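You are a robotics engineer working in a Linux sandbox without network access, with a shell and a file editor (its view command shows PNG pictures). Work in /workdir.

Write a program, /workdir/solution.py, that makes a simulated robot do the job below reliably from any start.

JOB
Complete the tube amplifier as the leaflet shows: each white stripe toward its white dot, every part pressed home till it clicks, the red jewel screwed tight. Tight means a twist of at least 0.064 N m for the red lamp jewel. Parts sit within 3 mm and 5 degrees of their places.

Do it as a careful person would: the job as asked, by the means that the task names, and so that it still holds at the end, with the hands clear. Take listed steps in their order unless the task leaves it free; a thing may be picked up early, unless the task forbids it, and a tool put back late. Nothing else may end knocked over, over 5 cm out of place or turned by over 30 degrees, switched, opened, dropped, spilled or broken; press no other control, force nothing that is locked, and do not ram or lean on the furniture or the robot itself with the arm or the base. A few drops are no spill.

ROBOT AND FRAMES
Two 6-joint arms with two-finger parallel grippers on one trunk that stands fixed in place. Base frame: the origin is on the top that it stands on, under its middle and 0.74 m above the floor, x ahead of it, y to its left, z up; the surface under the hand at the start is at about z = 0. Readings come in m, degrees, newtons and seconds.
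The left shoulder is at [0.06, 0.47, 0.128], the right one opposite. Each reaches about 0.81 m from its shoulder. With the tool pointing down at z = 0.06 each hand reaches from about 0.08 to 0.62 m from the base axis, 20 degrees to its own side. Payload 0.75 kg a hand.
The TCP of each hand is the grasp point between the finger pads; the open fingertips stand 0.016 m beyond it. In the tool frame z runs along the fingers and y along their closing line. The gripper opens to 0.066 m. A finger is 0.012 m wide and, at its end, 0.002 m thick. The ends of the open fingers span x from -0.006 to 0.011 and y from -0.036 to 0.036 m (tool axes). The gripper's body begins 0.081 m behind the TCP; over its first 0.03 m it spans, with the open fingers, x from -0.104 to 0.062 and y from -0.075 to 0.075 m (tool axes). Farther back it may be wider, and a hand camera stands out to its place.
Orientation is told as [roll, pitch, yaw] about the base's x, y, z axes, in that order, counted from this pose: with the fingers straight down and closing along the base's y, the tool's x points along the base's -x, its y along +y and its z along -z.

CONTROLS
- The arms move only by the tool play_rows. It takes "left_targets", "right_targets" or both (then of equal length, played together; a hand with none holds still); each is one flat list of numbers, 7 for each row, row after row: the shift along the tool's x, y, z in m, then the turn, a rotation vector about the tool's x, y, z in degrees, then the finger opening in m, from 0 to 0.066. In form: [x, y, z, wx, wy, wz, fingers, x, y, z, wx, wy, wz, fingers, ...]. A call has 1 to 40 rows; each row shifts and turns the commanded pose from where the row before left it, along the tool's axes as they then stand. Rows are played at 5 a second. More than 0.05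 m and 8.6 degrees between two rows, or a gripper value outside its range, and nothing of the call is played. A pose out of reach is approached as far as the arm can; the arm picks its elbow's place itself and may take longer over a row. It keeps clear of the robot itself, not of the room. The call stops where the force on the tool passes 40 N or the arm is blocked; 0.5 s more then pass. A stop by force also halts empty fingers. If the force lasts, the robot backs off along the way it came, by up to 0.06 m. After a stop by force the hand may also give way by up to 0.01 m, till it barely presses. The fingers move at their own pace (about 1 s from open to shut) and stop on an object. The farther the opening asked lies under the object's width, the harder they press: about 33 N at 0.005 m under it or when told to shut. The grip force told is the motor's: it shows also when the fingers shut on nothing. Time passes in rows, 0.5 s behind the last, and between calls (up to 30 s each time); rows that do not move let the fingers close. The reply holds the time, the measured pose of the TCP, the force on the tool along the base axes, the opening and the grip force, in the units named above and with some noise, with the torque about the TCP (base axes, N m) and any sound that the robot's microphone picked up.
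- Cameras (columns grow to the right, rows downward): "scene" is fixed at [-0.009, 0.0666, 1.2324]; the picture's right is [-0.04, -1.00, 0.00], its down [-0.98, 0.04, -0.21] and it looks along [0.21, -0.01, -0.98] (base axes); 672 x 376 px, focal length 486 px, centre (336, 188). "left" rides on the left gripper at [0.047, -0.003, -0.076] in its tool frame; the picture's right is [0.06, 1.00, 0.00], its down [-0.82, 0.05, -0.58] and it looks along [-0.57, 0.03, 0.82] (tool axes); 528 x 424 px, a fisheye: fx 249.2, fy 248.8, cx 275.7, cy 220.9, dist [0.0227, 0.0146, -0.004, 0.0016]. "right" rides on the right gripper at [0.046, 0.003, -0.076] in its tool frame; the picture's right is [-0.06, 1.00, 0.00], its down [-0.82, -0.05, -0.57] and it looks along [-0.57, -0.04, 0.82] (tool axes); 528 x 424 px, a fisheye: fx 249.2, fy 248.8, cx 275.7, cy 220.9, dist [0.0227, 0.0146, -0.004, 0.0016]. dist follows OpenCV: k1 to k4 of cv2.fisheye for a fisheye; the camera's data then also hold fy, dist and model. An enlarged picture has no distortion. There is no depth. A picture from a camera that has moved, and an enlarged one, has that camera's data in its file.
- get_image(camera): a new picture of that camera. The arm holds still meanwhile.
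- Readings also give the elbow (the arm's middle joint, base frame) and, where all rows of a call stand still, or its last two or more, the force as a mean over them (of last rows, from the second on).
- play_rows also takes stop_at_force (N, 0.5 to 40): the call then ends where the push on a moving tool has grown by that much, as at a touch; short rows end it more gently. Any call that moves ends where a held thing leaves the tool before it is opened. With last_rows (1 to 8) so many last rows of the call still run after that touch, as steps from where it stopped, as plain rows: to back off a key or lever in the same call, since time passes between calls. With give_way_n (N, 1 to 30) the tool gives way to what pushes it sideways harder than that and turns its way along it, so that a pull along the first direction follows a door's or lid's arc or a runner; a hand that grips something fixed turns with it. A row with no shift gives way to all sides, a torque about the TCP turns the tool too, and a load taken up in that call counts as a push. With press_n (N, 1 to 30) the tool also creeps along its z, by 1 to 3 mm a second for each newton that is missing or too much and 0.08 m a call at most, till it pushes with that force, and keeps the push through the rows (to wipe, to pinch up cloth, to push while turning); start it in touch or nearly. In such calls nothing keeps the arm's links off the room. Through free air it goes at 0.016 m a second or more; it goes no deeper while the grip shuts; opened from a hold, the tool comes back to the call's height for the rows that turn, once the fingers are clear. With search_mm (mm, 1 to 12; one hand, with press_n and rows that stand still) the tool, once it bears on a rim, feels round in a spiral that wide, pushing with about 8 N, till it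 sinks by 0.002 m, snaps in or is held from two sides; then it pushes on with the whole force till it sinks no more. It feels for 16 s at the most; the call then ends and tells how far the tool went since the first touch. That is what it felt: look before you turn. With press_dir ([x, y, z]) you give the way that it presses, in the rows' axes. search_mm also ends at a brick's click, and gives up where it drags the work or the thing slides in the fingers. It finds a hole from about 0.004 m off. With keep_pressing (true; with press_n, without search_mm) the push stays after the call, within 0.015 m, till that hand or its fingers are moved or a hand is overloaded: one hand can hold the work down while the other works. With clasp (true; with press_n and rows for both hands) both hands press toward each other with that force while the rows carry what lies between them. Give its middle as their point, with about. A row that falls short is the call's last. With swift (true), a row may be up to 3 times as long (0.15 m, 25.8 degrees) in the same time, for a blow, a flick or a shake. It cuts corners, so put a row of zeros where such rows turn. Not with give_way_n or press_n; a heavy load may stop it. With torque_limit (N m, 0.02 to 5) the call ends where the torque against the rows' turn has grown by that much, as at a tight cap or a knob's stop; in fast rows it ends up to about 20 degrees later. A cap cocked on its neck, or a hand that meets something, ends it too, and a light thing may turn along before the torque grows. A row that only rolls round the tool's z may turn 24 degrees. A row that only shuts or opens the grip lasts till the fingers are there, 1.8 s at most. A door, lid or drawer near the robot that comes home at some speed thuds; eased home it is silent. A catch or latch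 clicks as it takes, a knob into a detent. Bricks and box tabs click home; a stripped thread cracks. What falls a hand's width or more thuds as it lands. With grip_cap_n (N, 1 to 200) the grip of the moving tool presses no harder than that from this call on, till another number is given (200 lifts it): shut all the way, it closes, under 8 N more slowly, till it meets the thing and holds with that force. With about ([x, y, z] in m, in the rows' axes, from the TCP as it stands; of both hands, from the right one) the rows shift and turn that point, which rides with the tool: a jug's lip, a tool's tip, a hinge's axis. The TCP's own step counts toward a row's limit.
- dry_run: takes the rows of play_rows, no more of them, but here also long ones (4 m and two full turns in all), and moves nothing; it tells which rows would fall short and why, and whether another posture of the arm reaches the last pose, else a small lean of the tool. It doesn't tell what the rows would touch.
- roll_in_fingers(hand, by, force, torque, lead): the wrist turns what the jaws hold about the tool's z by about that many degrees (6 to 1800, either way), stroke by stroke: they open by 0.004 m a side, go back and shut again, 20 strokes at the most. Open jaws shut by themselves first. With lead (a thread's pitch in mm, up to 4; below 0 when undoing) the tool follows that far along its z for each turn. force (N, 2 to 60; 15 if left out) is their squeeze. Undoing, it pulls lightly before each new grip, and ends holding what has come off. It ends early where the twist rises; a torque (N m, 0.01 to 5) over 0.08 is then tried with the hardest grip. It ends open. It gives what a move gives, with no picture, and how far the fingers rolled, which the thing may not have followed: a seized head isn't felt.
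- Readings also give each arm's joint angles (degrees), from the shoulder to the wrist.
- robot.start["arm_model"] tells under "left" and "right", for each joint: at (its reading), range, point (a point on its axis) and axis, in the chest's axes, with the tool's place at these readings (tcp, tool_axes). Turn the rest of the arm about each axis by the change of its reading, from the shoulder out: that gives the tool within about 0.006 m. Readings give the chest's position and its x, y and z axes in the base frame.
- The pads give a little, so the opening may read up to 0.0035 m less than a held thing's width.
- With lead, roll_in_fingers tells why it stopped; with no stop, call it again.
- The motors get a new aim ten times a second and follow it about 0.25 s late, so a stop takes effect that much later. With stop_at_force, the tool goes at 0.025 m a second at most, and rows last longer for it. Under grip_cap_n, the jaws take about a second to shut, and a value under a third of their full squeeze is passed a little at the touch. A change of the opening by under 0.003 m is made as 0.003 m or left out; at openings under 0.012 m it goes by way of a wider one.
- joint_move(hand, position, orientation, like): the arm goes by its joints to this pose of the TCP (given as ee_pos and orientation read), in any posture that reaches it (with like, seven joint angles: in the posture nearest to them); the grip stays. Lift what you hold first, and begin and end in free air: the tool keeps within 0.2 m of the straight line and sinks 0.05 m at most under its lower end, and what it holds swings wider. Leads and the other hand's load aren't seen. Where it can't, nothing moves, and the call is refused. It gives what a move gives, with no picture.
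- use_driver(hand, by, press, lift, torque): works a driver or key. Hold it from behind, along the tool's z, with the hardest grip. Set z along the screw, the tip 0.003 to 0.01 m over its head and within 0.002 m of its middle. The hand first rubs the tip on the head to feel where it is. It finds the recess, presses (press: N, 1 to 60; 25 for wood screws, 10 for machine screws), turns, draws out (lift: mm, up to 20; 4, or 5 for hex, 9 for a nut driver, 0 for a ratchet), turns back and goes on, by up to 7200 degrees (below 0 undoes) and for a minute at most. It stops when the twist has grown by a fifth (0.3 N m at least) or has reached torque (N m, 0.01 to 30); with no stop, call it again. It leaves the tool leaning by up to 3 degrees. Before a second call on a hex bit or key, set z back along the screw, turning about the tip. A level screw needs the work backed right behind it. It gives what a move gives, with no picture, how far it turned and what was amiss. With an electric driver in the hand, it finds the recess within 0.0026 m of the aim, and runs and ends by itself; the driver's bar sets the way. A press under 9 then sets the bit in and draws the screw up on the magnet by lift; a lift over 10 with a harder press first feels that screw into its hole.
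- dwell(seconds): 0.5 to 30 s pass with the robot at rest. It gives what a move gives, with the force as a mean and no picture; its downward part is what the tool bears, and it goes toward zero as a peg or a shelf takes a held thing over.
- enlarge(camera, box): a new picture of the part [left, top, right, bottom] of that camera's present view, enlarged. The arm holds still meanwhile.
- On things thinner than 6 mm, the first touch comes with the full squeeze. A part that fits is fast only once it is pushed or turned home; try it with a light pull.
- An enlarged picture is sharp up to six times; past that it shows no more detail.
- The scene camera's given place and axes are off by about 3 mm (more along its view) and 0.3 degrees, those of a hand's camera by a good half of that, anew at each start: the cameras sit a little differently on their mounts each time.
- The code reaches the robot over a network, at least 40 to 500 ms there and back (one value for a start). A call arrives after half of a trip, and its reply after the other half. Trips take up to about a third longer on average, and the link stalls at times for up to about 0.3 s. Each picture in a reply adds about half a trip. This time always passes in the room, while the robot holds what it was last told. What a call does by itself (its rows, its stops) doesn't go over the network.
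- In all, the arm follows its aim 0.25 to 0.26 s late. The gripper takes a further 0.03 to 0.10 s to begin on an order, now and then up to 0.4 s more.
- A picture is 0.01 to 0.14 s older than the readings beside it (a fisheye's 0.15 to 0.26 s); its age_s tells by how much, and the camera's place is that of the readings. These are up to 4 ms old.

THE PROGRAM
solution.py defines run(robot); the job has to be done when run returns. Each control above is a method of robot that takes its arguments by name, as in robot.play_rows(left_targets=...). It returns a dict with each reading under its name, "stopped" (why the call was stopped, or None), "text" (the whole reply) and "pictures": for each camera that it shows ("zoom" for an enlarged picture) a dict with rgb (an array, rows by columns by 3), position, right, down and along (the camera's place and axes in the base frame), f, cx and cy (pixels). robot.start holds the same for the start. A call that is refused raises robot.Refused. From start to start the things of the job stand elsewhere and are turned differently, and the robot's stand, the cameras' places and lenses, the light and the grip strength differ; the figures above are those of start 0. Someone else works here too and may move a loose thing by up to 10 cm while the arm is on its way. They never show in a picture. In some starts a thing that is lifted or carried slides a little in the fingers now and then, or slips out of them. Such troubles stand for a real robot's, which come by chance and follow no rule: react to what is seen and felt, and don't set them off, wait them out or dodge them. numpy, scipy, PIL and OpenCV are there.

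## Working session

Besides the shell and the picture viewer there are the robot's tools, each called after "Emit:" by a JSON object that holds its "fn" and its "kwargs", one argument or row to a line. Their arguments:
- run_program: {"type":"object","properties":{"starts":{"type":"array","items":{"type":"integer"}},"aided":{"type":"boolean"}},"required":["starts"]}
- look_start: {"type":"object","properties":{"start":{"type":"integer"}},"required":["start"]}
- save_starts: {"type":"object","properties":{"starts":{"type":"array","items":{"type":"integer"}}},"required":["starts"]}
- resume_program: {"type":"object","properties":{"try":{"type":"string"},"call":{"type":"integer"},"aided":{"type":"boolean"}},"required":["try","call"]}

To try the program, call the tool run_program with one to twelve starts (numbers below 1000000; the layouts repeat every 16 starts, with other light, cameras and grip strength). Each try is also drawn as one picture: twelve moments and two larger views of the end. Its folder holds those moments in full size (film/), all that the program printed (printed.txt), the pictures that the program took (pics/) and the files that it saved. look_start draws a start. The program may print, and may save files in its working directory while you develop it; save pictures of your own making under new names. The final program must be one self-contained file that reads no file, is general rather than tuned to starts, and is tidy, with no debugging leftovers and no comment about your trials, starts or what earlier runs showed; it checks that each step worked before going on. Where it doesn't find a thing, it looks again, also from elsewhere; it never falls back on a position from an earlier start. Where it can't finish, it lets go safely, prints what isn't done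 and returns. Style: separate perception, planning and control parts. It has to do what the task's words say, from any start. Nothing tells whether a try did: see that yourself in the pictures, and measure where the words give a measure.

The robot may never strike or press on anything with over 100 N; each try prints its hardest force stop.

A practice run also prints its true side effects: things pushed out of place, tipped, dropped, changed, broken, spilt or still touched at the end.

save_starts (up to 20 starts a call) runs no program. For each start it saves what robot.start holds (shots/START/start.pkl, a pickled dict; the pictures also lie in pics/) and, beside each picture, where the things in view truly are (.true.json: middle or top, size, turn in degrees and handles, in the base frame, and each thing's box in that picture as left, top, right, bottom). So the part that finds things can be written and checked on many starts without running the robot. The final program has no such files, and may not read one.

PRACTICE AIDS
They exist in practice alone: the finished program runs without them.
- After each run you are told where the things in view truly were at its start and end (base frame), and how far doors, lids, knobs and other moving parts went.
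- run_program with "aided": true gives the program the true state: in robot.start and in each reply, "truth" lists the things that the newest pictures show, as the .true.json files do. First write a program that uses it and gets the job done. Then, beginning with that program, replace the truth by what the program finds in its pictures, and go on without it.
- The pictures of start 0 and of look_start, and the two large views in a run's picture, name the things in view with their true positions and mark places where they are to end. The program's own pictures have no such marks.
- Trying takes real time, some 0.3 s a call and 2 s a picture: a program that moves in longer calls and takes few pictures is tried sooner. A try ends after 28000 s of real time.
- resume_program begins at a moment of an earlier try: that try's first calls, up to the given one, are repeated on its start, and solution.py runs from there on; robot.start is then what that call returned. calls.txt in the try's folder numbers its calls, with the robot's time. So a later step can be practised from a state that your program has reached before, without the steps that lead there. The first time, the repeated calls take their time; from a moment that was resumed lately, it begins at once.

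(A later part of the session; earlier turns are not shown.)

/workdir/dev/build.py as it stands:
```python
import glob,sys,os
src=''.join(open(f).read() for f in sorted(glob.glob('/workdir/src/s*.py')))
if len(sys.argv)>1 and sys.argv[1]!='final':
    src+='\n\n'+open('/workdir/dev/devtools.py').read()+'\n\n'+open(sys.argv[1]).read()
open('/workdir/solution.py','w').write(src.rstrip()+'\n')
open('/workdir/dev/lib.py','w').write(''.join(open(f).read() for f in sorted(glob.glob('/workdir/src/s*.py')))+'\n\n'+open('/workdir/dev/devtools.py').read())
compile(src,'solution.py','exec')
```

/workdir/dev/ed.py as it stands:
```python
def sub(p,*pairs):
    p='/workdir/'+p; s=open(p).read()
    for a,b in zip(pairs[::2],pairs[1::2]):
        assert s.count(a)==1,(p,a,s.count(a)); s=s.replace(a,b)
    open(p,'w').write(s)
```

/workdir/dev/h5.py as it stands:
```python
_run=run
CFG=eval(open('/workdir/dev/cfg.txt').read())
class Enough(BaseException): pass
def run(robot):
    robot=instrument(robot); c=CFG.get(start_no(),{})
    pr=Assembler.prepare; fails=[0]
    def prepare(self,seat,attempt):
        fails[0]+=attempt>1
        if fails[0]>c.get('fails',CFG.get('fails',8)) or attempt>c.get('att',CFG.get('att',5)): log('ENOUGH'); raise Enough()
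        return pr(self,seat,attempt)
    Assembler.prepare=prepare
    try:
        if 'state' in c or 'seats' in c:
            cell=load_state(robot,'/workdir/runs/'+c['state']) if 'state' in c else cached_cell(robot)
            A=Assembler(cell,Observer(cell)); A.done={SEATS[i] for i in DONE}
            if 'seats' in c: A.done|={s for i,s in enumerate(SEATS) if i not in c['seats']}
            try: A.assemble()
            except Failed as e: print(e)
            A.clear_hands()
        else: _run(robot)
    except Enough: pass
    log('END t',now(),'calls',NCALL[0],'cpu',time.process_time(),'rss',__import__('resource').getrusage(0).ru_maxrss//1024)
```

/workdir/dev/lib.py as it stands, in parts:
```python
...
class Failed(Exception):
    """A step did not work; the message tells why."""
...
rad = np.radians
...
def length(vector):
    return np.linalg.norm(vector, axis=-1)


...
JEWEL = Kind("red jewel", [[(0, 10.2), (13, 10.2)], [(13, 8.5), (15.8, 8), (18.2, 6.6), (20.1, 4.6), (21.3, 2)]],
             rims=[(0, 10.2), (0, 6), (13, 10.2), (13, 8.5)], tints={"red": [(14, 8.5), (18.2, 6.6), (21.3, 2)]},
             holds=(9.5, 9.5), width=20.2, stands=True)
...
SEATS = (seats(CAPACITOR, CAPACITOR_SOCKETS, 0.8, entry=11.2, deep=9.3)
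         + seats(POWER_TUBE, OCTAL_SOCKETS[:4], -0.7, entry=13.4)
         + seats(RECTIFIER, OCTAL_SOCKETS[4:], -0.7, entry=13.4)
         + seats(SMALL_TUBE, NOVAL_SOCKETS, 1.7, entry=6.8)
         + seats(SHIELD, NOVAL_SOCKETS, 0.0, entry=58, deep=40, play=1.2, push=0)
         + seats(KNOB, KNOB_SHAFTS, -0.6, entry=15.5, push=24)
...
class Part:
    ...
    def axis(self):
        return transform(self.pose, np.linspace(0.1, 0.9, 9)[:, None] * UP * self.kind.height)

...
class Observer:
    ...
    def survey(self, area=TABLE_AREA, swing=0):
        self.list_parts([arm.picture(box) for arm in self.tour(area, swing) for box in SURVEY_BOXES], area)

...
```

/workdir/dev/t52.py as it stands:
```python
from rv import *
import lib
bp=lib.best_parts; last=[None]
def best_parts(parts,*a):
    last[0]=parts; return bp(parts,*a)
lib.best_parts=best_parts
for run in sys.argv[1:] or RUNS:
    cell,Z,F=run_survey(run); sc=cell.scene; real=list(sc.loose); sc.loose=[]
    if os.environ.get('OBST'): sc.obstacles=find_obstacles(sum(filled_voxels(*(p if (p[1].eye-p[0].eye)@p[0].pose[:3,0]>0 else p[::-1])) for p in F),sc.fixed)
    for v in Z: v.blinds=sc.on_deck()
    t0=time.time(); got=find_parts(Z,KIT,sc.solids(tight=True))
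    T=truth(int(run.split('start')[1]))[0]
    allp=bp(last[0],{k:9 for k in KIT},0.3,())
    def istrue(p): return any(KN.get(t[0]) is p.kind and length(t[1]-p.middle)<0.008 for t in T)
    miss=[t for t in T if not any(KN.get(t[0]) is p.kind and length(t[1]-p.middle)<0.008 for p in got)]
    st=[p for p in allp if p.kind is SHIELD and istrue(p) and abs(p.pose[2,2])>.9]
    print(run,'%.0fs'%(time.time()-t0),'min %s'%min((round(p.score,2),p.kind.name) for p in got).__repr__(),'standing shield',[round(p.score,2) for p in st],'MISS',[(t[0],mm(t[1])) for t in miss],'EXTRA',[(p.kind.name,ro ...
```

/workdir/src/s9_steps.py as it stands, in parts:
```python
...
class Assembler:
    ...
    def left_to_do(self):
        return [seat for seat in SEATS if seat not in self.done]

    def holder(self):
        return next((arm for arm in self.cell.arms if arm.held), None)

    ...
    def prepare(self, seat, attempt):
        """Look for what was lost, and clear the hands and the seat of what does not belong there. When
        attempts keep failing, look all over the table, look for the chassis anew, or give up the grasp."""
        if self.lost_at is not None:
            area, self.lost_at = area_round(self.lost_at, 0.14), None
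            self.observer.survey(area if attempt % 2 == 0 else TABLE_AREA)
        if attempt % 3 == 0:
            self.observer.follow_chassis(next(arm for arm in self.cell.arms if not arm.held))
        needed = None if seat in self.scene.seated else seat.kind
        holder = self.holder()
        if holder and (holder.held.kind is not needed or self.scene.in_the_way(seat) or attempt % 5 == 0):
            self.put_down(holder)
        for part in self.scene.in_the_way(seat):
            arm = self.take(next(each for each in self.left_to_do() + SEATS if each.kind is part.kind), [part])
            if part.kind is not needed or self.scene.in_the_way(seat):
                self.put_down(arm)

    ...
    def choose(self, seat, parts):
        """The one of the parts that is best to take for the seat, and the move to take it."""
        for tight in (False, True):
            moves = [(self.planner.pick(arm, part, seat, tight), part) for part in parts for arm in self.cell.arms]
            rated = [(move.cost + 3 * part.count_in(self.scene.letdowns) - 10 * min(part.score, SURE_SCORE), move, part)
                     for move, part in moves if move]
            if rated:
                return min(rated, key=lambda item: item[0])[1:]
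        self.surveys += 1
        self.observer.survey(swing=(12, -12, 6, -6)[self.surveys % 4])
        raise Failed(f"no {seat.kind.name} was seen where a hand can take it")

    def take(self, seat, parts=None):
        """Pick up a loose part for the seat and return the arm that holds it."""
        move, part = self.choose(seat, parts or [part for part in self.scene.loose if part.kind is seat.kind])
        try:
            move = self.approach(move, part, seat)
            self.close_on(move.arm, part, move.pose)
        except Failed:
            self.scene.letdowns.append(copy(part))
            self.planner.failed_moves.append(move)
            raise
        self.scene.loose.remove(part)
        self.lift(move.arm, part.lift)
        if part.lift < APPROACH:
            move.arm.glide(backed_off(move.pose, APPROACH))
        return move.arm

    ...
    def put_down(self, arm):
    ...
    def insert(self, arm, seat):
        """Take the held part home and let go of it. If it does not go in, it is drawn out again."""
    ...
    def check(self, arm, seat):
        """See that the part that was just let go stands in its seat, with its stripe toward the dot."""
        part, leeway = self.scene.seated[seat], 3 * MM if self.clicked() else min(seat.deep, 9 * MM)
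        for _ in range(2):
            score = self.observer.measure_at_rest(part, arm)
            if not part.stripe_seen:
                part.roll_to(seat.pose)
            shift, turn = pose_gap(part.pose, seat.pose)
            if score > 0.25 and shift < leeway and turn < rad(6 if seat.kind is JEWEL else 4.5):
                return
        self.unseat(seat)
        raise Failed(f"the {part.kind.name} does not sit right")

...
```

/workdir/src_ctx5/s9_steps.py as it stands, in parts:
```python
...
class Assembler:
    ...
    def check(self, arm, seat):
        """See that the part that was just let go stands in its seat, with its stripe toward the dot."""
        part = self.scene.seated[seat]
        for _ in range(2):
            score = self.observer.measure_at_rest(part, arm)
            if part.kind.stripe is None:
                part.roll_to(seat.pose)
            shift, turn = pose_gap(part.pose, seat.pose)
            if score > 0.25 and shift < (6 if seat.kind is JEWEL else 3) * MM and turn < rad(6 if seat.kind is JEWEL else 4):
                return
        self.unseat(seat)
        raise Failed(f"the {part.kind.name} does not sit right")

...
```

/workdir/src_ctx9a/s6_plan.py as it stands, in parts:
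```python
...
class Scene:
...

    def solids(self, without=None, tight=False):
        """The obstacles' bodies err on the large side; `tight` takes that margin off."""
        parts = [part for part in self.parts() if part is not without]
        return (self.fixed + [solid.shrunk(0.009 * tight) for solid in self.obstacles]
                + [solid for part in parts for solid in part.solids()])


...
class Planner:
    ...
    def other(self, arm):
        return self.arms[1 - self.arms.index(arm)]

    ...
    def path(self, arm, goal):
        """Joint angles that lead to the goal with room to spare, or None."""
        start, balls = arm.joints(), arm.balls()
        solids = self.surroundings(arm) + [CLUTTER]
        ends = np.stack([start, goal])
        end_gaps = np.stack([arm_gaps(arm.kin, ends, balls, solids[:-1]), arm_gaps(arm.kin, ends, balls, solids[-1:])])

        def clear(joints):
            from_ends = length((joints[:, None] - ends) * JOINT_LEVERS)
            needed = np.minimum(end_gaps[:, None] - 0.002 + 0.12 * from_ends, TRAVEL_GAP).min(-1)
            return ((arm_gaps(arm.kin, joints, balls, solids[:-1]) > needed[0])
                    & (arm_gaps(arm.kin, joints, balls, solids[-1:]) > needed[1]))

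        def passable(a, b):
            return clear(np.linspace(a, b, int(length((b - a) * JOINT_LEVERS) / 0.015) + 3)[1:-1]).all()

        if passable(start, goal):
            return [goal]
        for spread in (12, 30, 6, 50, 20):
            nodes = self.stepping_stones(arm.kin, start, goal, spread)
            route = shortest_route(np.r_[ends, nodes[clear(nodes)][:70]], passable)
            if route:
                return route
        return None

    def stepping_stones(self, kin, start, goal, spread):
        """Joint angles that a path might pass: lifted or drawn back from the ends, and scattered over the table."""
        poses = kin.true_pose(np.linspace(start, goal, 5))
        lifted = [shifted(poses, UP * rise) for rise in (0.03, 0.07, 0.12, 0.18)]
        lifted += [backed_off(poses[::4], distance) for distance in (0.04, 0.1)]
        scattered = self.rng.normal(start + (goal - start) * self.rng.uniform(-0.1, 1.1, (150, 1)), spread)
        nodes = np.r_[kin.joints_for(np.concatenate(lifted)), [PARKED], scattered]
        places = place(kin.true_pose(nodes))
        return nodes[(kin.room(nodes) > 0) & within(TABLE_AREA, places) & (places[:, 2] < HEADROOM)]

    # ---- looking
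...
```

```bash
cd /workdir; cat > /tmp/e3.py <<'E'
import sys; sys.path.insert(0,'dev')
from ed import sub
sub('src/s9_steps.py','rad(6 if seat.kind is JEWEL else 4.5)','rad(6 if seat.kind is JEWEL else 4)',
'''            arm = self.take(next(each for each in self.left_to_do() + SEATS if each.kind is part.kind), [part])
''','''            arm = self.take(self.seat_for(part), [part])
''','''    def holder(self):''','''    def seat_for(self, part):
        return next(seat for seat in self.left_to_do() + SEATS if seat.kind is part.kind)

    def holder(self):''',
'''        """The one of the parts that is best to take for the seat, and the move to take it."""''',
'''        """The move to take the one of the parts that suits the seat best, and that part; or None."""''',
'''        self.surveys += 1
        self.observer.survey(swing=(12, -12, 6, -6)[self.surveys % 4])
        raise Failed(f"no {seat.kind.name} was seen where a hand can take it")

''','''        return None

    def get_at(self, parts):
        """Set aside a neighbour that may keep the hands from the parts, or else look over the table anew."""
        for part in self.scene.neighbours(parts):
            if self.choose(self.seat_for(part), [part]):
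                self.put_down(self.take(self.seat_for(part), [part]))
                return
        self.surveys += 1
        self.observer.survey(swing=(12, -12, 6, -6)[self.surveys % 4])

''','''        move, part = self.choose(seat, parts or [part for part in self.scene.loose if part.kind is seat.kind])
        try:
''','''        parts = parts or [part for part in self.scene.loose if part.kind is seat.kind]
        choice = self.choose(seat, parts)
        if choice is None:
            self.get_at(parts)
            raise Failed(f"no {seat.kind.name} was seen where a hand can take it")
        move, part = choice
        try:
''')
sub('src/s6_plan.py','''    def solids(self, without=None, tight=False):''','''    def neighbours(self, parts):
        """The other loose parts that lie close beside any of these."""
        return [other for other in self.loose if other not in parts
                and any(length(other.axis()[:, None] - part.axis()).min() < 0.055 for part in parts)]

    def solids(self, without=None, tight=False):''')
E
python3 /tmp/e3.py; python3 dev/build.py dev/h5.py; python3 dev/lint.py | grep -v "unused local"; cat dev/fake.py | head -60
```

```text
unused globals ['_', 'run']
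unknown attrs []
stored never read []
long lines [] total 2692
from data import *
import lib
KK={k.name:k for k in KIT}
class FakeRobot:
    class Refused(Exception): pass
    def __init__(s,start): s.start=pickle.load(open(f'/workdir/shots/{start}/start.pkl','rb')); s.t=0; s.calls=0; s.state=dict(s.start)
    def bind(s,cell):
        s.arms={a.name:a for a in cell.arms}; s.cmd={a.name:a.command for a in cell.arms}
    def reply(s,n,gap=None):
        a=s.arms[n]; c=a.kin.backward(s.cmd[n]); q=c.copy()
        for _ in range(4): q=c+COMPLIANCE*a.kin.gravity_torques(q)
        old=a.joints(); q=np.clip(old,q-FRICTION_LAG,q+FRICTION_LAG)
        T=a.kin.forward(q); s.calls+=1
        r={n+'_ee_pos':place(T),n+'_orientation':Rotation.from_matrix(axes(T)@TOOL_DOWN).as_euler('xyz',degrees=True),n+'_joint angles':np.insert(q,2,0),'stopped':None,'text':'heard: snap'}
        if gap is not None: r[n+'_finger_gap']=gap if gap>0 else s.width-0.001; r[n+'_finger_force']=0 if gap>0 else 33
        return r
    def play_rows(s,**k):
        n='left' if 'left_targets' in k else 'right'; R=np.reshape(k[n+'_targets'],(-1,7)); assert len(R)<=40
        for r in R:
            assert length(r[:3])<=0.05 and length(r[3:6])<=8.6,r
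            s.cmd[n]=s.cmd[n]@frame(rot(rad(r[3:6])),r[:3])
        s.t+=0.2*len(R)+0.8
        return s.reply(n,R[-1,6])
    def joint_move(s,hand,position,orientation,like):
        s.cmd[hand]=frame(Rotation.from_euler('xyz',orientation,degrees=True).as_matrix()@TOOL_DOWN,position); return s.reply(hand)
class FakeObserver(Observer):
    rng=np.random.default_rng(1)
    def confirm(s,arm,part):
        if part.kind is KNOB and pointing(part.pose)[2]>0.5: s.stripe(part,arm)
        return True
    def stripe(s,part,arm):
        if part.kind.stripe is None or part.roll_known: return
        if s.rng.random()<0.5 or part.kind is KNOB: part.roll_to(part.pose@frame(rot_z(s.rng.uniform(0,6.28)))); part.roll_known=True
    def measure_held(s,arm,helper=None,clarity=0):
        part=arm.carried(); s.stripe(part,arm); arm.hold(part)
    def measure_at_rest(s,part,arms): return 1
def fake_cell(start):
    robot=FakeRobot(start); cell=Cell(robot); robot.bind(cell)
    cal=pickle.load(open(f'/workdir/dev/kin/{start}.pkl','rb'))
    for a in cell.arms:
        e,sg,m=cal[a.name]; a.kin.mount=m; a.kin._set_errors(e)
    cell.scene.fixed+=stand_solids([a.kin for a in cell.arms])
    cell.scene.obstacles=find_obstacles(np.load(f'/workdir/data/votes{start}.npy'),cell.scene.fixed)
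    parts=[Part(KK[n],p,sc) for n,p,sc in pickle.load(open(f'/workdir/data/found{start}.pkl','rb'))]
    known=cell.scene.solids(tight=True)
    cell.scene.loose=best_parts([p for p in parts if not p.runs_into(known)],KIT,0.33)
    for p in cell.scene.loose:
        p.pose=come_to_rest(p,[])
        if p.kind is KNOB and pointing(p.pose)[2]>0.5: FakeObserver(cell).stripe(p,None)
    for a in cell.arms: cell.park(a)
    return robot,cell
def why(cell,arm,q):
    out=[]
    names={id(TABLE):'table'}; names.update({id(s):'chassis' for s in CHASSIS}); names.update({id(s):'fit' for s in FITTINGS+BOARD})
    S=[(names.get(id(s),'fixed%s'%np.round(s.high,2)),s) for s in cell.scene.fixed+cell.scene.obstacles]+[(p.kind.name,s) for p in cell.scene.loose+cell.scene.seated for s in p.solids()]+[('other%d'%i,s) for i,s in enumerate(cell.other(arm).solids())]
    for n,s in S:
        g=gap_to_solids(transform(arm.kin.true_pose(q[None]),arm.balls()[:,:3]),arm.balls()[:,3],[s])[0]; g2=arm_gaps(arm.kin,q[None],arm.balls(),[s])[0]
        if g2<0.02 and g2<arm_gaps(arm.kin,q[None],arm.balls(),[])[0]: out.append('%s %.0f/%.0f'%(n,g*1e3,g2*1e3))
    return 'q%s p%s self %.0f %s'%(q.round(),place(arm.kin.true_pose(q)).round(3),1e3*arm_gaps(arm.kin,q[None],arm.balls(),[])[0],out)
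_path=Planner.path
```

```bash
cd /workdir/dev; (OBST=1 timeout 500 python3 t52.py 026_start137 024_start119 025_start131 026_start141 024_start124 > /tmp/a.txt 2>&1 & OBST=1 timeout 500 python3 t52.py 026_start139 026_start142 024_start122 025_start140 026_start144 > /tmp/b.txt 2>&1; wait); cat /tmp/a.txt /tmp/b.txt | sed 's/np.float64//g'; cd ..; rm -rf src_ctx10a; cp -r src src_ctx10a
```

```text
026_start137 39s min ((0.53), 'red jewel') standing shield [(0.55)] MISS [] EXTRA [('tube shield', (0.35), '[-137.9 390.1 18.2]'), ('small tube', (0.31), '[-102.3 388.8 41.9]')]
024_start119 38s min ((0.38), 'small tube') standing shield [(0.64)] MISS [] EXTRA [('pointer knob', (0.4), '[117.2 168.5 13.1]'), ('tube shield', (0.33), '[-111.5 297.3 44.4]')]
025_start131 39s min ((0.6), 'red jewel') standing shield [(0.7)] MISS [] EXTRA []
026_start141 40s min ((0.59), 'red jewel') standing shield [(0.74)] MISS [] EXTRA [('pointer knob', (0.38), '[117.4 168.0 13.1]')]
024_start124 44s min ((0.61), 'small tube') standing shield [(0.7)] MISS [] EXTRA []
026_start139 39s min ((0.5), 'tube shield') standing shield [(0.5)] MISS [('small tube', '[90.0 -221.0 19.0]'), ('blue capacitor', '[-264.0 214.0 16.0]')] EXTRA [('black power tube', (0.37), '[-101.4 397.2 63.3]'), ('tube shield', (0.35), '[-109.2 252.4 38.3]'), ('small tube', (0.3), '[-163.1 -329.9 7.7]')]
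026_start142 39s min ((0.57), 'small tube') standing shield [(0.67)] MISS [] EXTRA [('tube shield', (0.4), '[-108.8 252.3 38.6]')]
024_start122 37s min ((0.58), 'red jewel') standing shield [(0.59)] MISS [] EXTRA [('tube shield', (0.32), '[139.9 216.5 14.8]')]
025_start140 41s min ((0.56), 'tube shield') standing shield [(0.56)] MISS [] EXTRA [('tube shield', (0.36), '[-109.1 253.1 40.9]')]
026_start144 43s min ((0.51), 'red jewel') standing shield [(0.59)] MISS [] EXTRA [('pointer knob', (0.43), '[117.6 168.4 13.3]')]
```

```bash
cd /workdir; python3 dev/build.py dev/h5.py; cat dev/cfg.txt; grep -c "def get_at" solution.py
```

```text
{'fails':14,'att':8}
1
```

Emit:
{"fn": "run_program", "kwargs": {
  "starts": [153,155,150,151,146,156,158]
}}

```text
start 153: the program ran to its end; ended at 2007 s after 1555 calls; force stops 0; side effects: none; picture: runs/027_start153/film.png
truly, at the start (base frame, m): amplifier chassis middle [0.347, 0.03, 0.069], turned -90.0 degrees; small tube middle [0.142, -0.118, 0.01], turned -165.0 degrees; small tube middle [0.429, -0.283, 0.019], turned 160.0 degrees; small tube middle [0.14, -0.365, 0.01], turned 155.0 degrees; blue capacitor middle [0.154, 0.319, 0.016], turned 117.0 degrees; blue capacitor middle [0.389, 0.416, 0.025], turned 13.0 degrees; brown rectifier tube middle [0.275, 0.394, 0.026], turned 146.0 degrees; black power tube middle [0.335, 0.275, 0.058], turned -113.0 degrees; black power tube middle [0.409, 0.343, 0.025], turned 93.0 degrees; black power tube middle [0.514, 0.369, 0.016], turned 12.0 degrees; black power tube middle [0.175, 0.365, 0.021], turned -132.0 degrees; tube shield middle [0.209, -0.178, 0.022], turned 140.0 degrees; tube shield middle [0.3, -0.285, 0.04], turned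 -78.0 degrees; tube shield middle [0.416, -0.185, 0.022], turned -5.0 degrees; pointer knob middle [0.046, -0.121, 0.01], turned 82.0 degrees; pointer knob middle [0.472, -0.212, 0.019], turned 127.0 degrees
truly, at the end (base frame, m): amplifier chassis middle [0.347, 0.03, 0.069], turned -90.0 degrees; small tube middle [0.278, 0.178, 0.087], turned -90.0 degrees; blue capacitor middle [0.417, -0.036, 0.092], turned -61.0 degrees; blue capacitor middle [0.417, 0.018, 0.092], turned 179.0 degrees; brown rectifier tube middle [0.343, -0.107, 0.111], turned -91.0 degrees; black power tube middle [0.343, 0.172, 0.104], turned -89.0 degrees; black power tube middle [0.343, -0.026, 0.104], turned -90.0 degrees; black power tube middle [0.343, 0.106, 0.104], turned -89.0 degrees; black power tube middle [0.343, 0.04, 0.104], turned -90.0 degrees; tube shield middle [0.278, 0.124, 0.088], turned -159.0 degrees; tube shield middle [0.278, 0.178, 0.088], turned -20.0 degrees; tube shield middle [0.278, 0.07, 0.088], turned -165.0 degrees; pointer knob middle [0.281, -0.03, 0.067], turned -88.0 degrees; pointer knob middle [0.281, 0.016, 0.067], turned -90.0 degrees; pointer knob middle [0.281, -0.076, 0.067], turned -89.0 degrees; red lamp jewel middle [0.275, -0.128, 0.068], turned -162.0 degrees
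blue capacitor 2: the blue capacitor slipped out of the fingers
pointer knob 2: the stripe of the pointer knob was not found
The amplifier is complete.

start 155: the program ran to its end; ended at 2416 s after 1558 calls; force stops 0; side effects: none; picture: runs/027_start155/film.png
truly, at the start (base frame, m): amplifier chassis middle [0.347, 0.03, 0.069], turned -90.0 degrees; small tube middle [0.176, -0.278, 0.015], turned -130.0 degrees; small tube middle [0.228, -0.415, 0.01], turned -116.0 degrees; small tube middle [0.427, -0.189, 0.019], turned 168.0 degrees; blue capacitor middle [0.09, 0.247, 0.016], turned -151.0 degrees; blue capacitor middle [0.161, 0.367, 0.016], turned -88.0 degrees; brown rectifier tube middle [0.214, 0.487, 0.021], turned 174.0 degrees; black power tube middle [0.335, 0.275, 0.058], turned -113.0 degrees; black power tube middle [0.304, 0.437, 0.024], turned 164.0 degrees; black power tube middle [0.523, 0.285, 0.015], turned 9.0 degrees; black power tube middle [0.507, 0.154, 0.015], turned 168.0 degrees; tube shield middle [0.143, -0.202, 0.013], turned -166.0 degrees; tube shield middle [0.3, -0.285, 0.04], turned -78.0 degrees; tube shield middle [0.271, -0.333, 0.022], turned -178.0 degrees; pointer knob middle [0.322, -0.232, 0.019], turned -151.0 degrees; pointer knob middle [0.047, -0.293, 0.01], turned 139.0 degrees
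truly, at the end (base frame, m): amplifier chassis middle [0.347, 0.03, 0.069], turned -90.0 degrees; small tube middle [0.278, 0.07, 0.087], turned -91.0 degrees; blue capacitor middle [0.417, 0.018, 0.092], turned 17.0 degrees; blue capacitor middle [0.417, -0.036, 0.092], turned 9.0 degrees; brown rectifier tube middle [0.343, -0.107, 0.111], turned -91.0 degrees; black power tube middle [0.343, 0.172, 0.104], turned -89.0 degrees; black power tube middle [0.343, -0.026, 0.104], turned -90.0 degrees; black power tube middle [0.343, 0.106, 0.104], turned -89.0 degrees; black power tube middle [0.343, 0.04, 0.104], turned -89.0 degrees; tube shield middle [0.278, 0.178, 0.088], turned -119.0 degrees; tube shield middle [0.278, 0.124, 0.088], turned -65.0 degrees; tube shield middle [0.278, 0.07, 0.088], turned -129.0 degrees; pointer knob middle [0.281, -0.03, 0.067], turned -87.0 degrees; pointer knob middle [0.281, -0.076, 0.067], turned -87.0 degrees; pointer knob middle [0.281, 0.016, 0.067], turned -92.0 degrees; red lamp jewel middle [0.275, -0.128, 0.068], turned -79.0 degrees
The amplifier is complete.

start 150: the program ran to its end; ended at 2329 s after 1670 calls; force stops 0; side effects: none; picture: runs/027_start150/film.png
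truly, at the start (base frame, m): amplifier chassis middle [0.344, 0.031, 0.069], turned -90.0 degrees; small tube middle [0.208, -0.184, 0.019], turned 134.0 degrees; small tube middle [0.139, -0.346, 0.01], turned -147.0 degrees; small tube middle [0.416, -0.381, 0.019], turned 55.0 degrees; blue capacitor middle [0.165, 0.246, 0.016], turned 41.0 degrees; blue capacitor middle [0.388, 0.36, 0.025], turned 118.0 degrees; brown rectifier tube middle [0.173, 0.342, 0.023], turned -131.0 degrees; black power tube middle [0.332, 0.276, 0.058], turned -113.0 degrees; black power tube middle [0.289, 0.389, 0.024], turned -179.0 degrees; black power tube middle [0.446, 0.325, 0.024], turned -103.0 degrees; black power tube middle [0.535, 0.023, 0.015], turned -164.0 degrees; tube shield middle [0.19, -0.005, 0.022], turned -101.0 degrees; tube shield middle [0.298, -0.284, 0.04], turned -78.0 degrees; tube shield middle [0.417, -0.243, 0.022], turned -10.0 degrees; pointer knob middle [0.219, -0.256, 0.019], turned -50.0 degrees; pointer knob middle [0.184, -0.348, 0.015], turned 130.0 degrees
truly, at the end (base frame, m): amplifier chassis middle [0.344, 0.03, 0.069], turned -90.0 degrees; small tube middle [0.275, 0.124, 0.087], turned -90.0 degrees; small tube middle [0.275, 0.178, 0.087], turned -90.0 degrees; blue capacitor middle [0.414, 0.018, 0.092], turned 106.0 degrees; blue capacitor middle [0.414, -0.036, 0.092], turned -58.0 degrees; brown rectifier tube middle [0.34, -0.107, 0.111], turned -90.0 degrees; black power tube middle [0.34, 0.172, 0.104], turned -89.0 degrees; black power tube middle [0.34, 0.04, 0.104], turned -90.0 degrees; black power tube middle [0.34, 0.106, 0.104], turned -88.0 degrees; black power tube middle [0.34, -0.026, 0.104], turned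 -91.0 degrees; tube shield middle [0.275, 0.124, 0.088], turned -132.0 degrees; tube shield middle [0.275, 0.178, 0.088], turned 41.0 degrees; tube shield middle [0.275, 0.07, 0.088], turned -173.0 degrees; pointer knob middle [0.278, 0.016, 0.067], turned -90.0 degrees; pointer knob middle [0.278, -0.076, 0.067], turned -89.0 degrees; pointer knob middle [0.278, -0.03, 0.067], turned -89.0 degrees
blue capacitor 1: the blue capacitor does not sit right
tube shield 1: the tube shield does not sit right
The amplifier is complete.

start 151: the program ran to its end; ended at 2450 s after 1752 calls; force stops 0; side effects: none; picture: runs/027_start151/film.png
truly, at the start (base frame, m): amplifier chassis middle [0.347, 0.13, 0.069], turned -90.0 degrees; small tube middle [0.137, -0.012, 0.01], turned -25.0 degrees; small tube middle [0.498, -0.019, 0.01], turned -34.0 degrees; small tube middle [0.405, -0.214, 0.02], turned 179.0 degrees; blue capacitor middle [0.173, 0.321, 0.016], turned 100.0 degrees; brown rectifier tube middle [0.185, 0.591, 0.017], turned -154.0 degrees; black power tube middle [0.335, 0.375, 0.058], turned -113.0 degrees; black power tube middle [0.447, 0.433, 0.024], turned 77.0 degrees; black power tube middle [0.209, 0.444, 0.024], turned 168.0 degrees; black power tube middle [0.534, 0.187, 0.015], turned 63.0 degrees; tube shield middle [0.215, 0.09, 0.022], turned -5.0 degrees; tube shield middle [0.3, -0.185, 0.04], turned -78.0 degrees; tube shield middle [0.406, -0.263, 0.022], turned -5.0 degrees; pointer knob middle [0.28, -0.119, 0.019], turned -145.0 degrees; pointer knob middle [0.138, -0.267, 0.01], turned -75.0 degrees; pointer knob middle [0.469, -0.232, 0.019], turned 19.0 degrees
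truly, at the end (base frame, m): amplifier chassis middle [0.347, 0.129, 0.069], turned -90.0 degrees; small tube middle [0.278, 0.278, 0.087], turned -89.0 degrees; small tube middle [0.278, 0.17, 0.087], turned -87.0 degrees; small tube middle [0.278, 0.224, 0.087], turned -88.0 degrees; blue capacitor middle [0.417, 0.063, 0.092], turned -155.0 degrees; blue capacitor middle [0.417, 0.117, 0.092], turned -7.0 degrees; brown rectifier tube middle [0.343, -0.008, 0.111], turned -91.0 degrees; black power tube middle [0.343, 0.271, 0.104], turned -89.0 degrees; black power tube middle [0.343, 0.139, 0.104], turned -89.0 degrees; black power tube middle [0.343, 0.073, 0.104], turned -89.0 degrees; black power tube middle [0.343, 0.205, 0.104], turned -89.0 degrees; tube shield middle [0.278, 0.17, 0.088], turned 84.0 degrees; tube shield middle [0.278, 0.278, 0.088], turned -40.0 degrees; tube shield middle [0.278, 0.224, 0.088], turned -173.0 degrees; pointer knob middle [0.281, 0.024, 0.067], turned -89.0 degrees; pointer knob middle [0.281, 0.07, 0.067], turned -92.0 degrees
small tube 2: the small tube came loose again
tube shield 2: the tube shield is not where it was seen
The amplifier is complete.

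start 146: the program ran to its end; ended at 2190 s after 1521 calls; force stops 0; side effects: none; picture: runs/027_start146/film.png
truly, at the start (base frame, m): amplifier chassis middle [0.347, 0.03, 0.069], turned -90.0 degrees; small tube middle [0.139, -0.239, 0.01], turned 180.0 degrees; small tube middle [0.264, -0.382, 0.019], turned -93.0 degrees; small tube middle [0.189, -0.422, 0.01], turned -85.0 degrees; blue capacitor middle [0.174, 0.138, 0.02], turned 127.0 degrees; blue capacitor middle [0.41, 0.42, 0.025], turned -3.0 degrees; brown rectifier tube middle [0.293, 0.396, 0.026], turned -178.0 degrees; black power tube middle [0.335, 0.275, 0.058], turned -113.0 degrees; black power tube middle [0.384, 0.348, 0.024], turned 7.0 degrees; black power tube middle [0.52, 0.216, 0.015], turned -46.0 degrees; black power tube middle [0.146, 0.326, 0.015], turned 108.0 degrees; tube shield middle [0.18, 0.037, 0.018], turned -30.0 degrees; tube shield middle [0.3, -0.285, 0.04], turned -78.0 degrees; tube shield middle [0.467, -0.358, 0.022], turned 133.0 degrees; pointer knob middle [0.146, -0.141, 0.01], turned 123.0 degrees; pointer knob middle [0.4, -0.279, 0.019], turned -78.0 degrees
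truly, at the end (base frame, m): amplifier chassis middle [0.347, 0.03, 0.069], turned -90.0 degrees; small tube middle [0.278, 0.124, 0.087], turned -89.0 degrees; blue capacitor middle [0.417, 0.018, 0.092], turned -137.0 degrees; blue capacitor middle [0.417, -0.036, 0.092], turned 3.0 degrees; brown rectifier tube middle [0.343, -0.107, 0.111], turned -91.0 degrees; black power tube middle [0.343, 0.172, 0.104], turned -89.0 degrees; black power tube middle [0.343, 0.106, 0.104], turned -89.0 degrees; black power tube middle [0.343, 0.04, 0.104], turned -90.0 degrees; black power tube middle [0.343, -0.026, 0.104], turned -90.0 degrees; tube shield middle [0.278, 0.124, 0.088], turned -110.0 degrees; tube shield middle [0.278, 0.178, 0.088], turned -158.0 degrees; tube shield middle [0.278, 0.07, 0.088], turned -126.0 degrees; pointer knob middle [0.281, -0.076, 0.067], turned -91.0 degrees; pointer knob middle [0.281, 0.016, 0.067], turned -90.0 degrees; pointer knob middle [0.281, -0.03, 0.067], turned -90.0 degrees; red lamp jewel middle [0.275, -0.128, 0.068], turned 88.0 degrees
pointer knob 3: the pointer knob came loose again
The amplifier is complete.

start 156: the program ran to its end; ended at 2093 s after 1517 calls; force stops 0; side effects: none; picture: runs/027_start156/film.png
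truly, at the start (base frame, m): amplifier chassis middle [0.347, 0.03, 0.069], turned -90.0 degrees; small tube middle [0.14, -0.14, 0.01], turned -110.0 degrees; small tube middle [0.239, -0.422, 0.01], turned -90.0 degrees; small tube middle [0.399, -0.286, 0.019], turned -141.0 degrees; blue capacitor middle [0.178, 0.186, 0.022], turned -175.0 degrees; blue capacitor middle [0.498, 0.237, 0.02], turned -49.0 degrees; brown rectifier tube middle [0.392, 0.31, 0.034], turned -85.0 degrees; black power tube middle [0.335, 0.275, 0.058], turned -113.0 degrees; black power tube middle [0.145, 0.342, 0.015], turned -98.0 degrees; black power tube middle [0.371, 0.403, 0.024], turned -33.0 degrees; black power tube middle [0.524, 0.119, 0.015], turned 105.0 degrees; tube shield middle [0.147, -0.063, 0.013], turned 7.0 degrees; tube shield middle [0.3, -0.285, 0.04], turned -78.0 degrees; tube shield middle [0.437, -0.207, 0.022], turned 153.0 degrees; pointer knob middle [0.261, -0.229, 0.019], turned -90.0 degrees; pointer knob middle [0.369, -0.381, 0.019], turned -83.0 degrees
truly, at the end (base frame, m): amplifier chassis middle [0.347, 0.03, 0.069], turned -90.0 degrees; small tube middle [0.278, 0.124, 0.087], turned -89.0 degrees; small tube middle [0.278, 0.07, 0.087], turned -89.0 degrees; small tube middle [0.278, 0.178, 0.087], turned -89.0 degrees; blue capacitor middle [0.417, 0.018, 0.092], turned -45.0 degrees; blue capacitor middle [0.417, -0.036, 0.092], turned 155.0 degrees; brown rectifier tube middle [0.343, -0.107, 0.111], turned -91.0 degrees; black power tube middle [0.343, 0.172, 0.104], turned -89.0 degrees; black power tube middle [0.343, 0.106, 0.104], turned -89.0 degrees; black power tube middle [0.343, -0.026, 0.104], turned -91.0 degrees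; black power tube middle [0.343, 0.04, 0.104], turned -90.0 degrees; tube shield middle [0.278, 0.07, 0.088], turned 7.0 degrees; tube shield middle [0.278, 0.178, 0.088], turned 146.0 degrees; tube shield middle [0.278, 0.124, 0.088], turned 175.0 degrees; pointer knob middle [0.281, 0.016, 0.067], turned -91.0 degrees; pointer knob middle [0.281, -0.03, 0.067], turned -87.0 degrees
tube shield 2: there is no free way for the right arm
tube shield 2: there is no free way for the right arm
The amplifier is complete.

start 158: the program ran to its end; ended at 2573 s after 1693 calls; force stops 0; side effects: none; picture: runs/027_start158/film.png
truly, at the start (base frame, m): amplifier chassis middle [0.347, 0.03, 0.069], turned -90.0 degrees; small tube middle [0.175, 0.06, 0.01], turned -156.0 degrees; small tube middle [0.369, -0.311, 0.019], turned 143.0 degrees; small tube middle [0.249, -0.379, 0.019], turned 99.0 degrees; blue capacitor middle [0.182, 0.098, 0.022], turned -83.0 degrees; blue capacitor middle [0.561, 0.309, 0.016], turned -45.0 degrees; brown rectifier tube middle [0.216, 0.498, 0.017], turned 161.0 degrees; black power tube middle [0.335, 0.275, 0.058], turned -113.0 degrees; black power tube middle [0.17, 0.318, 0.019], turned 149.0 degrees; black power tube middle [0.129, 0.318, 0.015], turned 138.0 degrees; black power tube middle [0.526, 0.061, 0.015], turned -30.0 degrees; tube shield middle [0.26, -0.236, 0.022], turned -38.0 degrees; tube shield middle [0.3, -0.285, 0.04], turned -78.0 degrees; tube shield middle [0.359, -0.371, 0.022], turned 97.0 degrees; pointer knob middle [0.185, -0.155, 0.015], turned -143.0 degrees; pointer knob middle [0.093, -0.314, 0.01], turned -116.0 degrees
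truly, at the end (base frame, m): amplifier chassis middle [0.347, 0.03, 0.069], turned -90.0 degrees; small tube middle [0.278, 0.07, 0.087], turned -89.0 degrees; small tube middle [0.278, 0.124, 0.087], turned -90.0 degrees; blue capacitor middle [0.417, -0.036, 0.092], turned -166.0 degrees; blue capacitor middle [0.417, 0.018, 0.092], turned 91.0 degrees; brown rectifier tube middle [0.343, -0.107, 0.111], turned -91.0 degrees; black power tube middle [0.343, 0.172, 0.104], turned -89.0 degrees; black power tube middle [0.343, 0.106, 0.104], turned -89.0 degrees; black power tube middle [0.343, 0.04, 0.104], turned -89.0 degrees; black power tube middle [0.343, -0.026, 0.104], turned -90.0 degrees; tube shield middle [0.278, 0.07, 0.088], turned 153.0 degrees; tube shield middle [0.278, 0.178, 0.088], turned -36.0 degrees; tube shield middle [0.278, 0.124, 0.088], turned 172.0 degrees; pointer knob middle [0.281, -0.03, 0.067], turned -90.0 degrees; pointer knob middle [0.281, -0.076, 0.067], turned -91.0 degrees; pointer knob middle [0.281, 0.016, 0.067], turned -91.0 degrees
black power tube 3: the fingers did not get round the black power tube
pointer knob 2: the pointer knob is not where it was seen
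The amplifier is complete.
```

```bash
cd /workdir; ls; ls runs | tail -20; diff -r src src_ctx10a && echo same
```

```text
data
dev
pics
runs
shots
solution.py
src
src_ctx10a
src_ctx4
src_ctx5
src_ctx7a
src_ctx8a
src_ctx9a
start0
025_start130
025_start131
025_start132
025_start136
025_start138
025_start140
026_start133
026_start137
026_start139
026_start141
026_start142
026_start143
026_start144
027_start146
027_start150
027_start151
027_start153
027_start155
027_start156
027_start158
same
```

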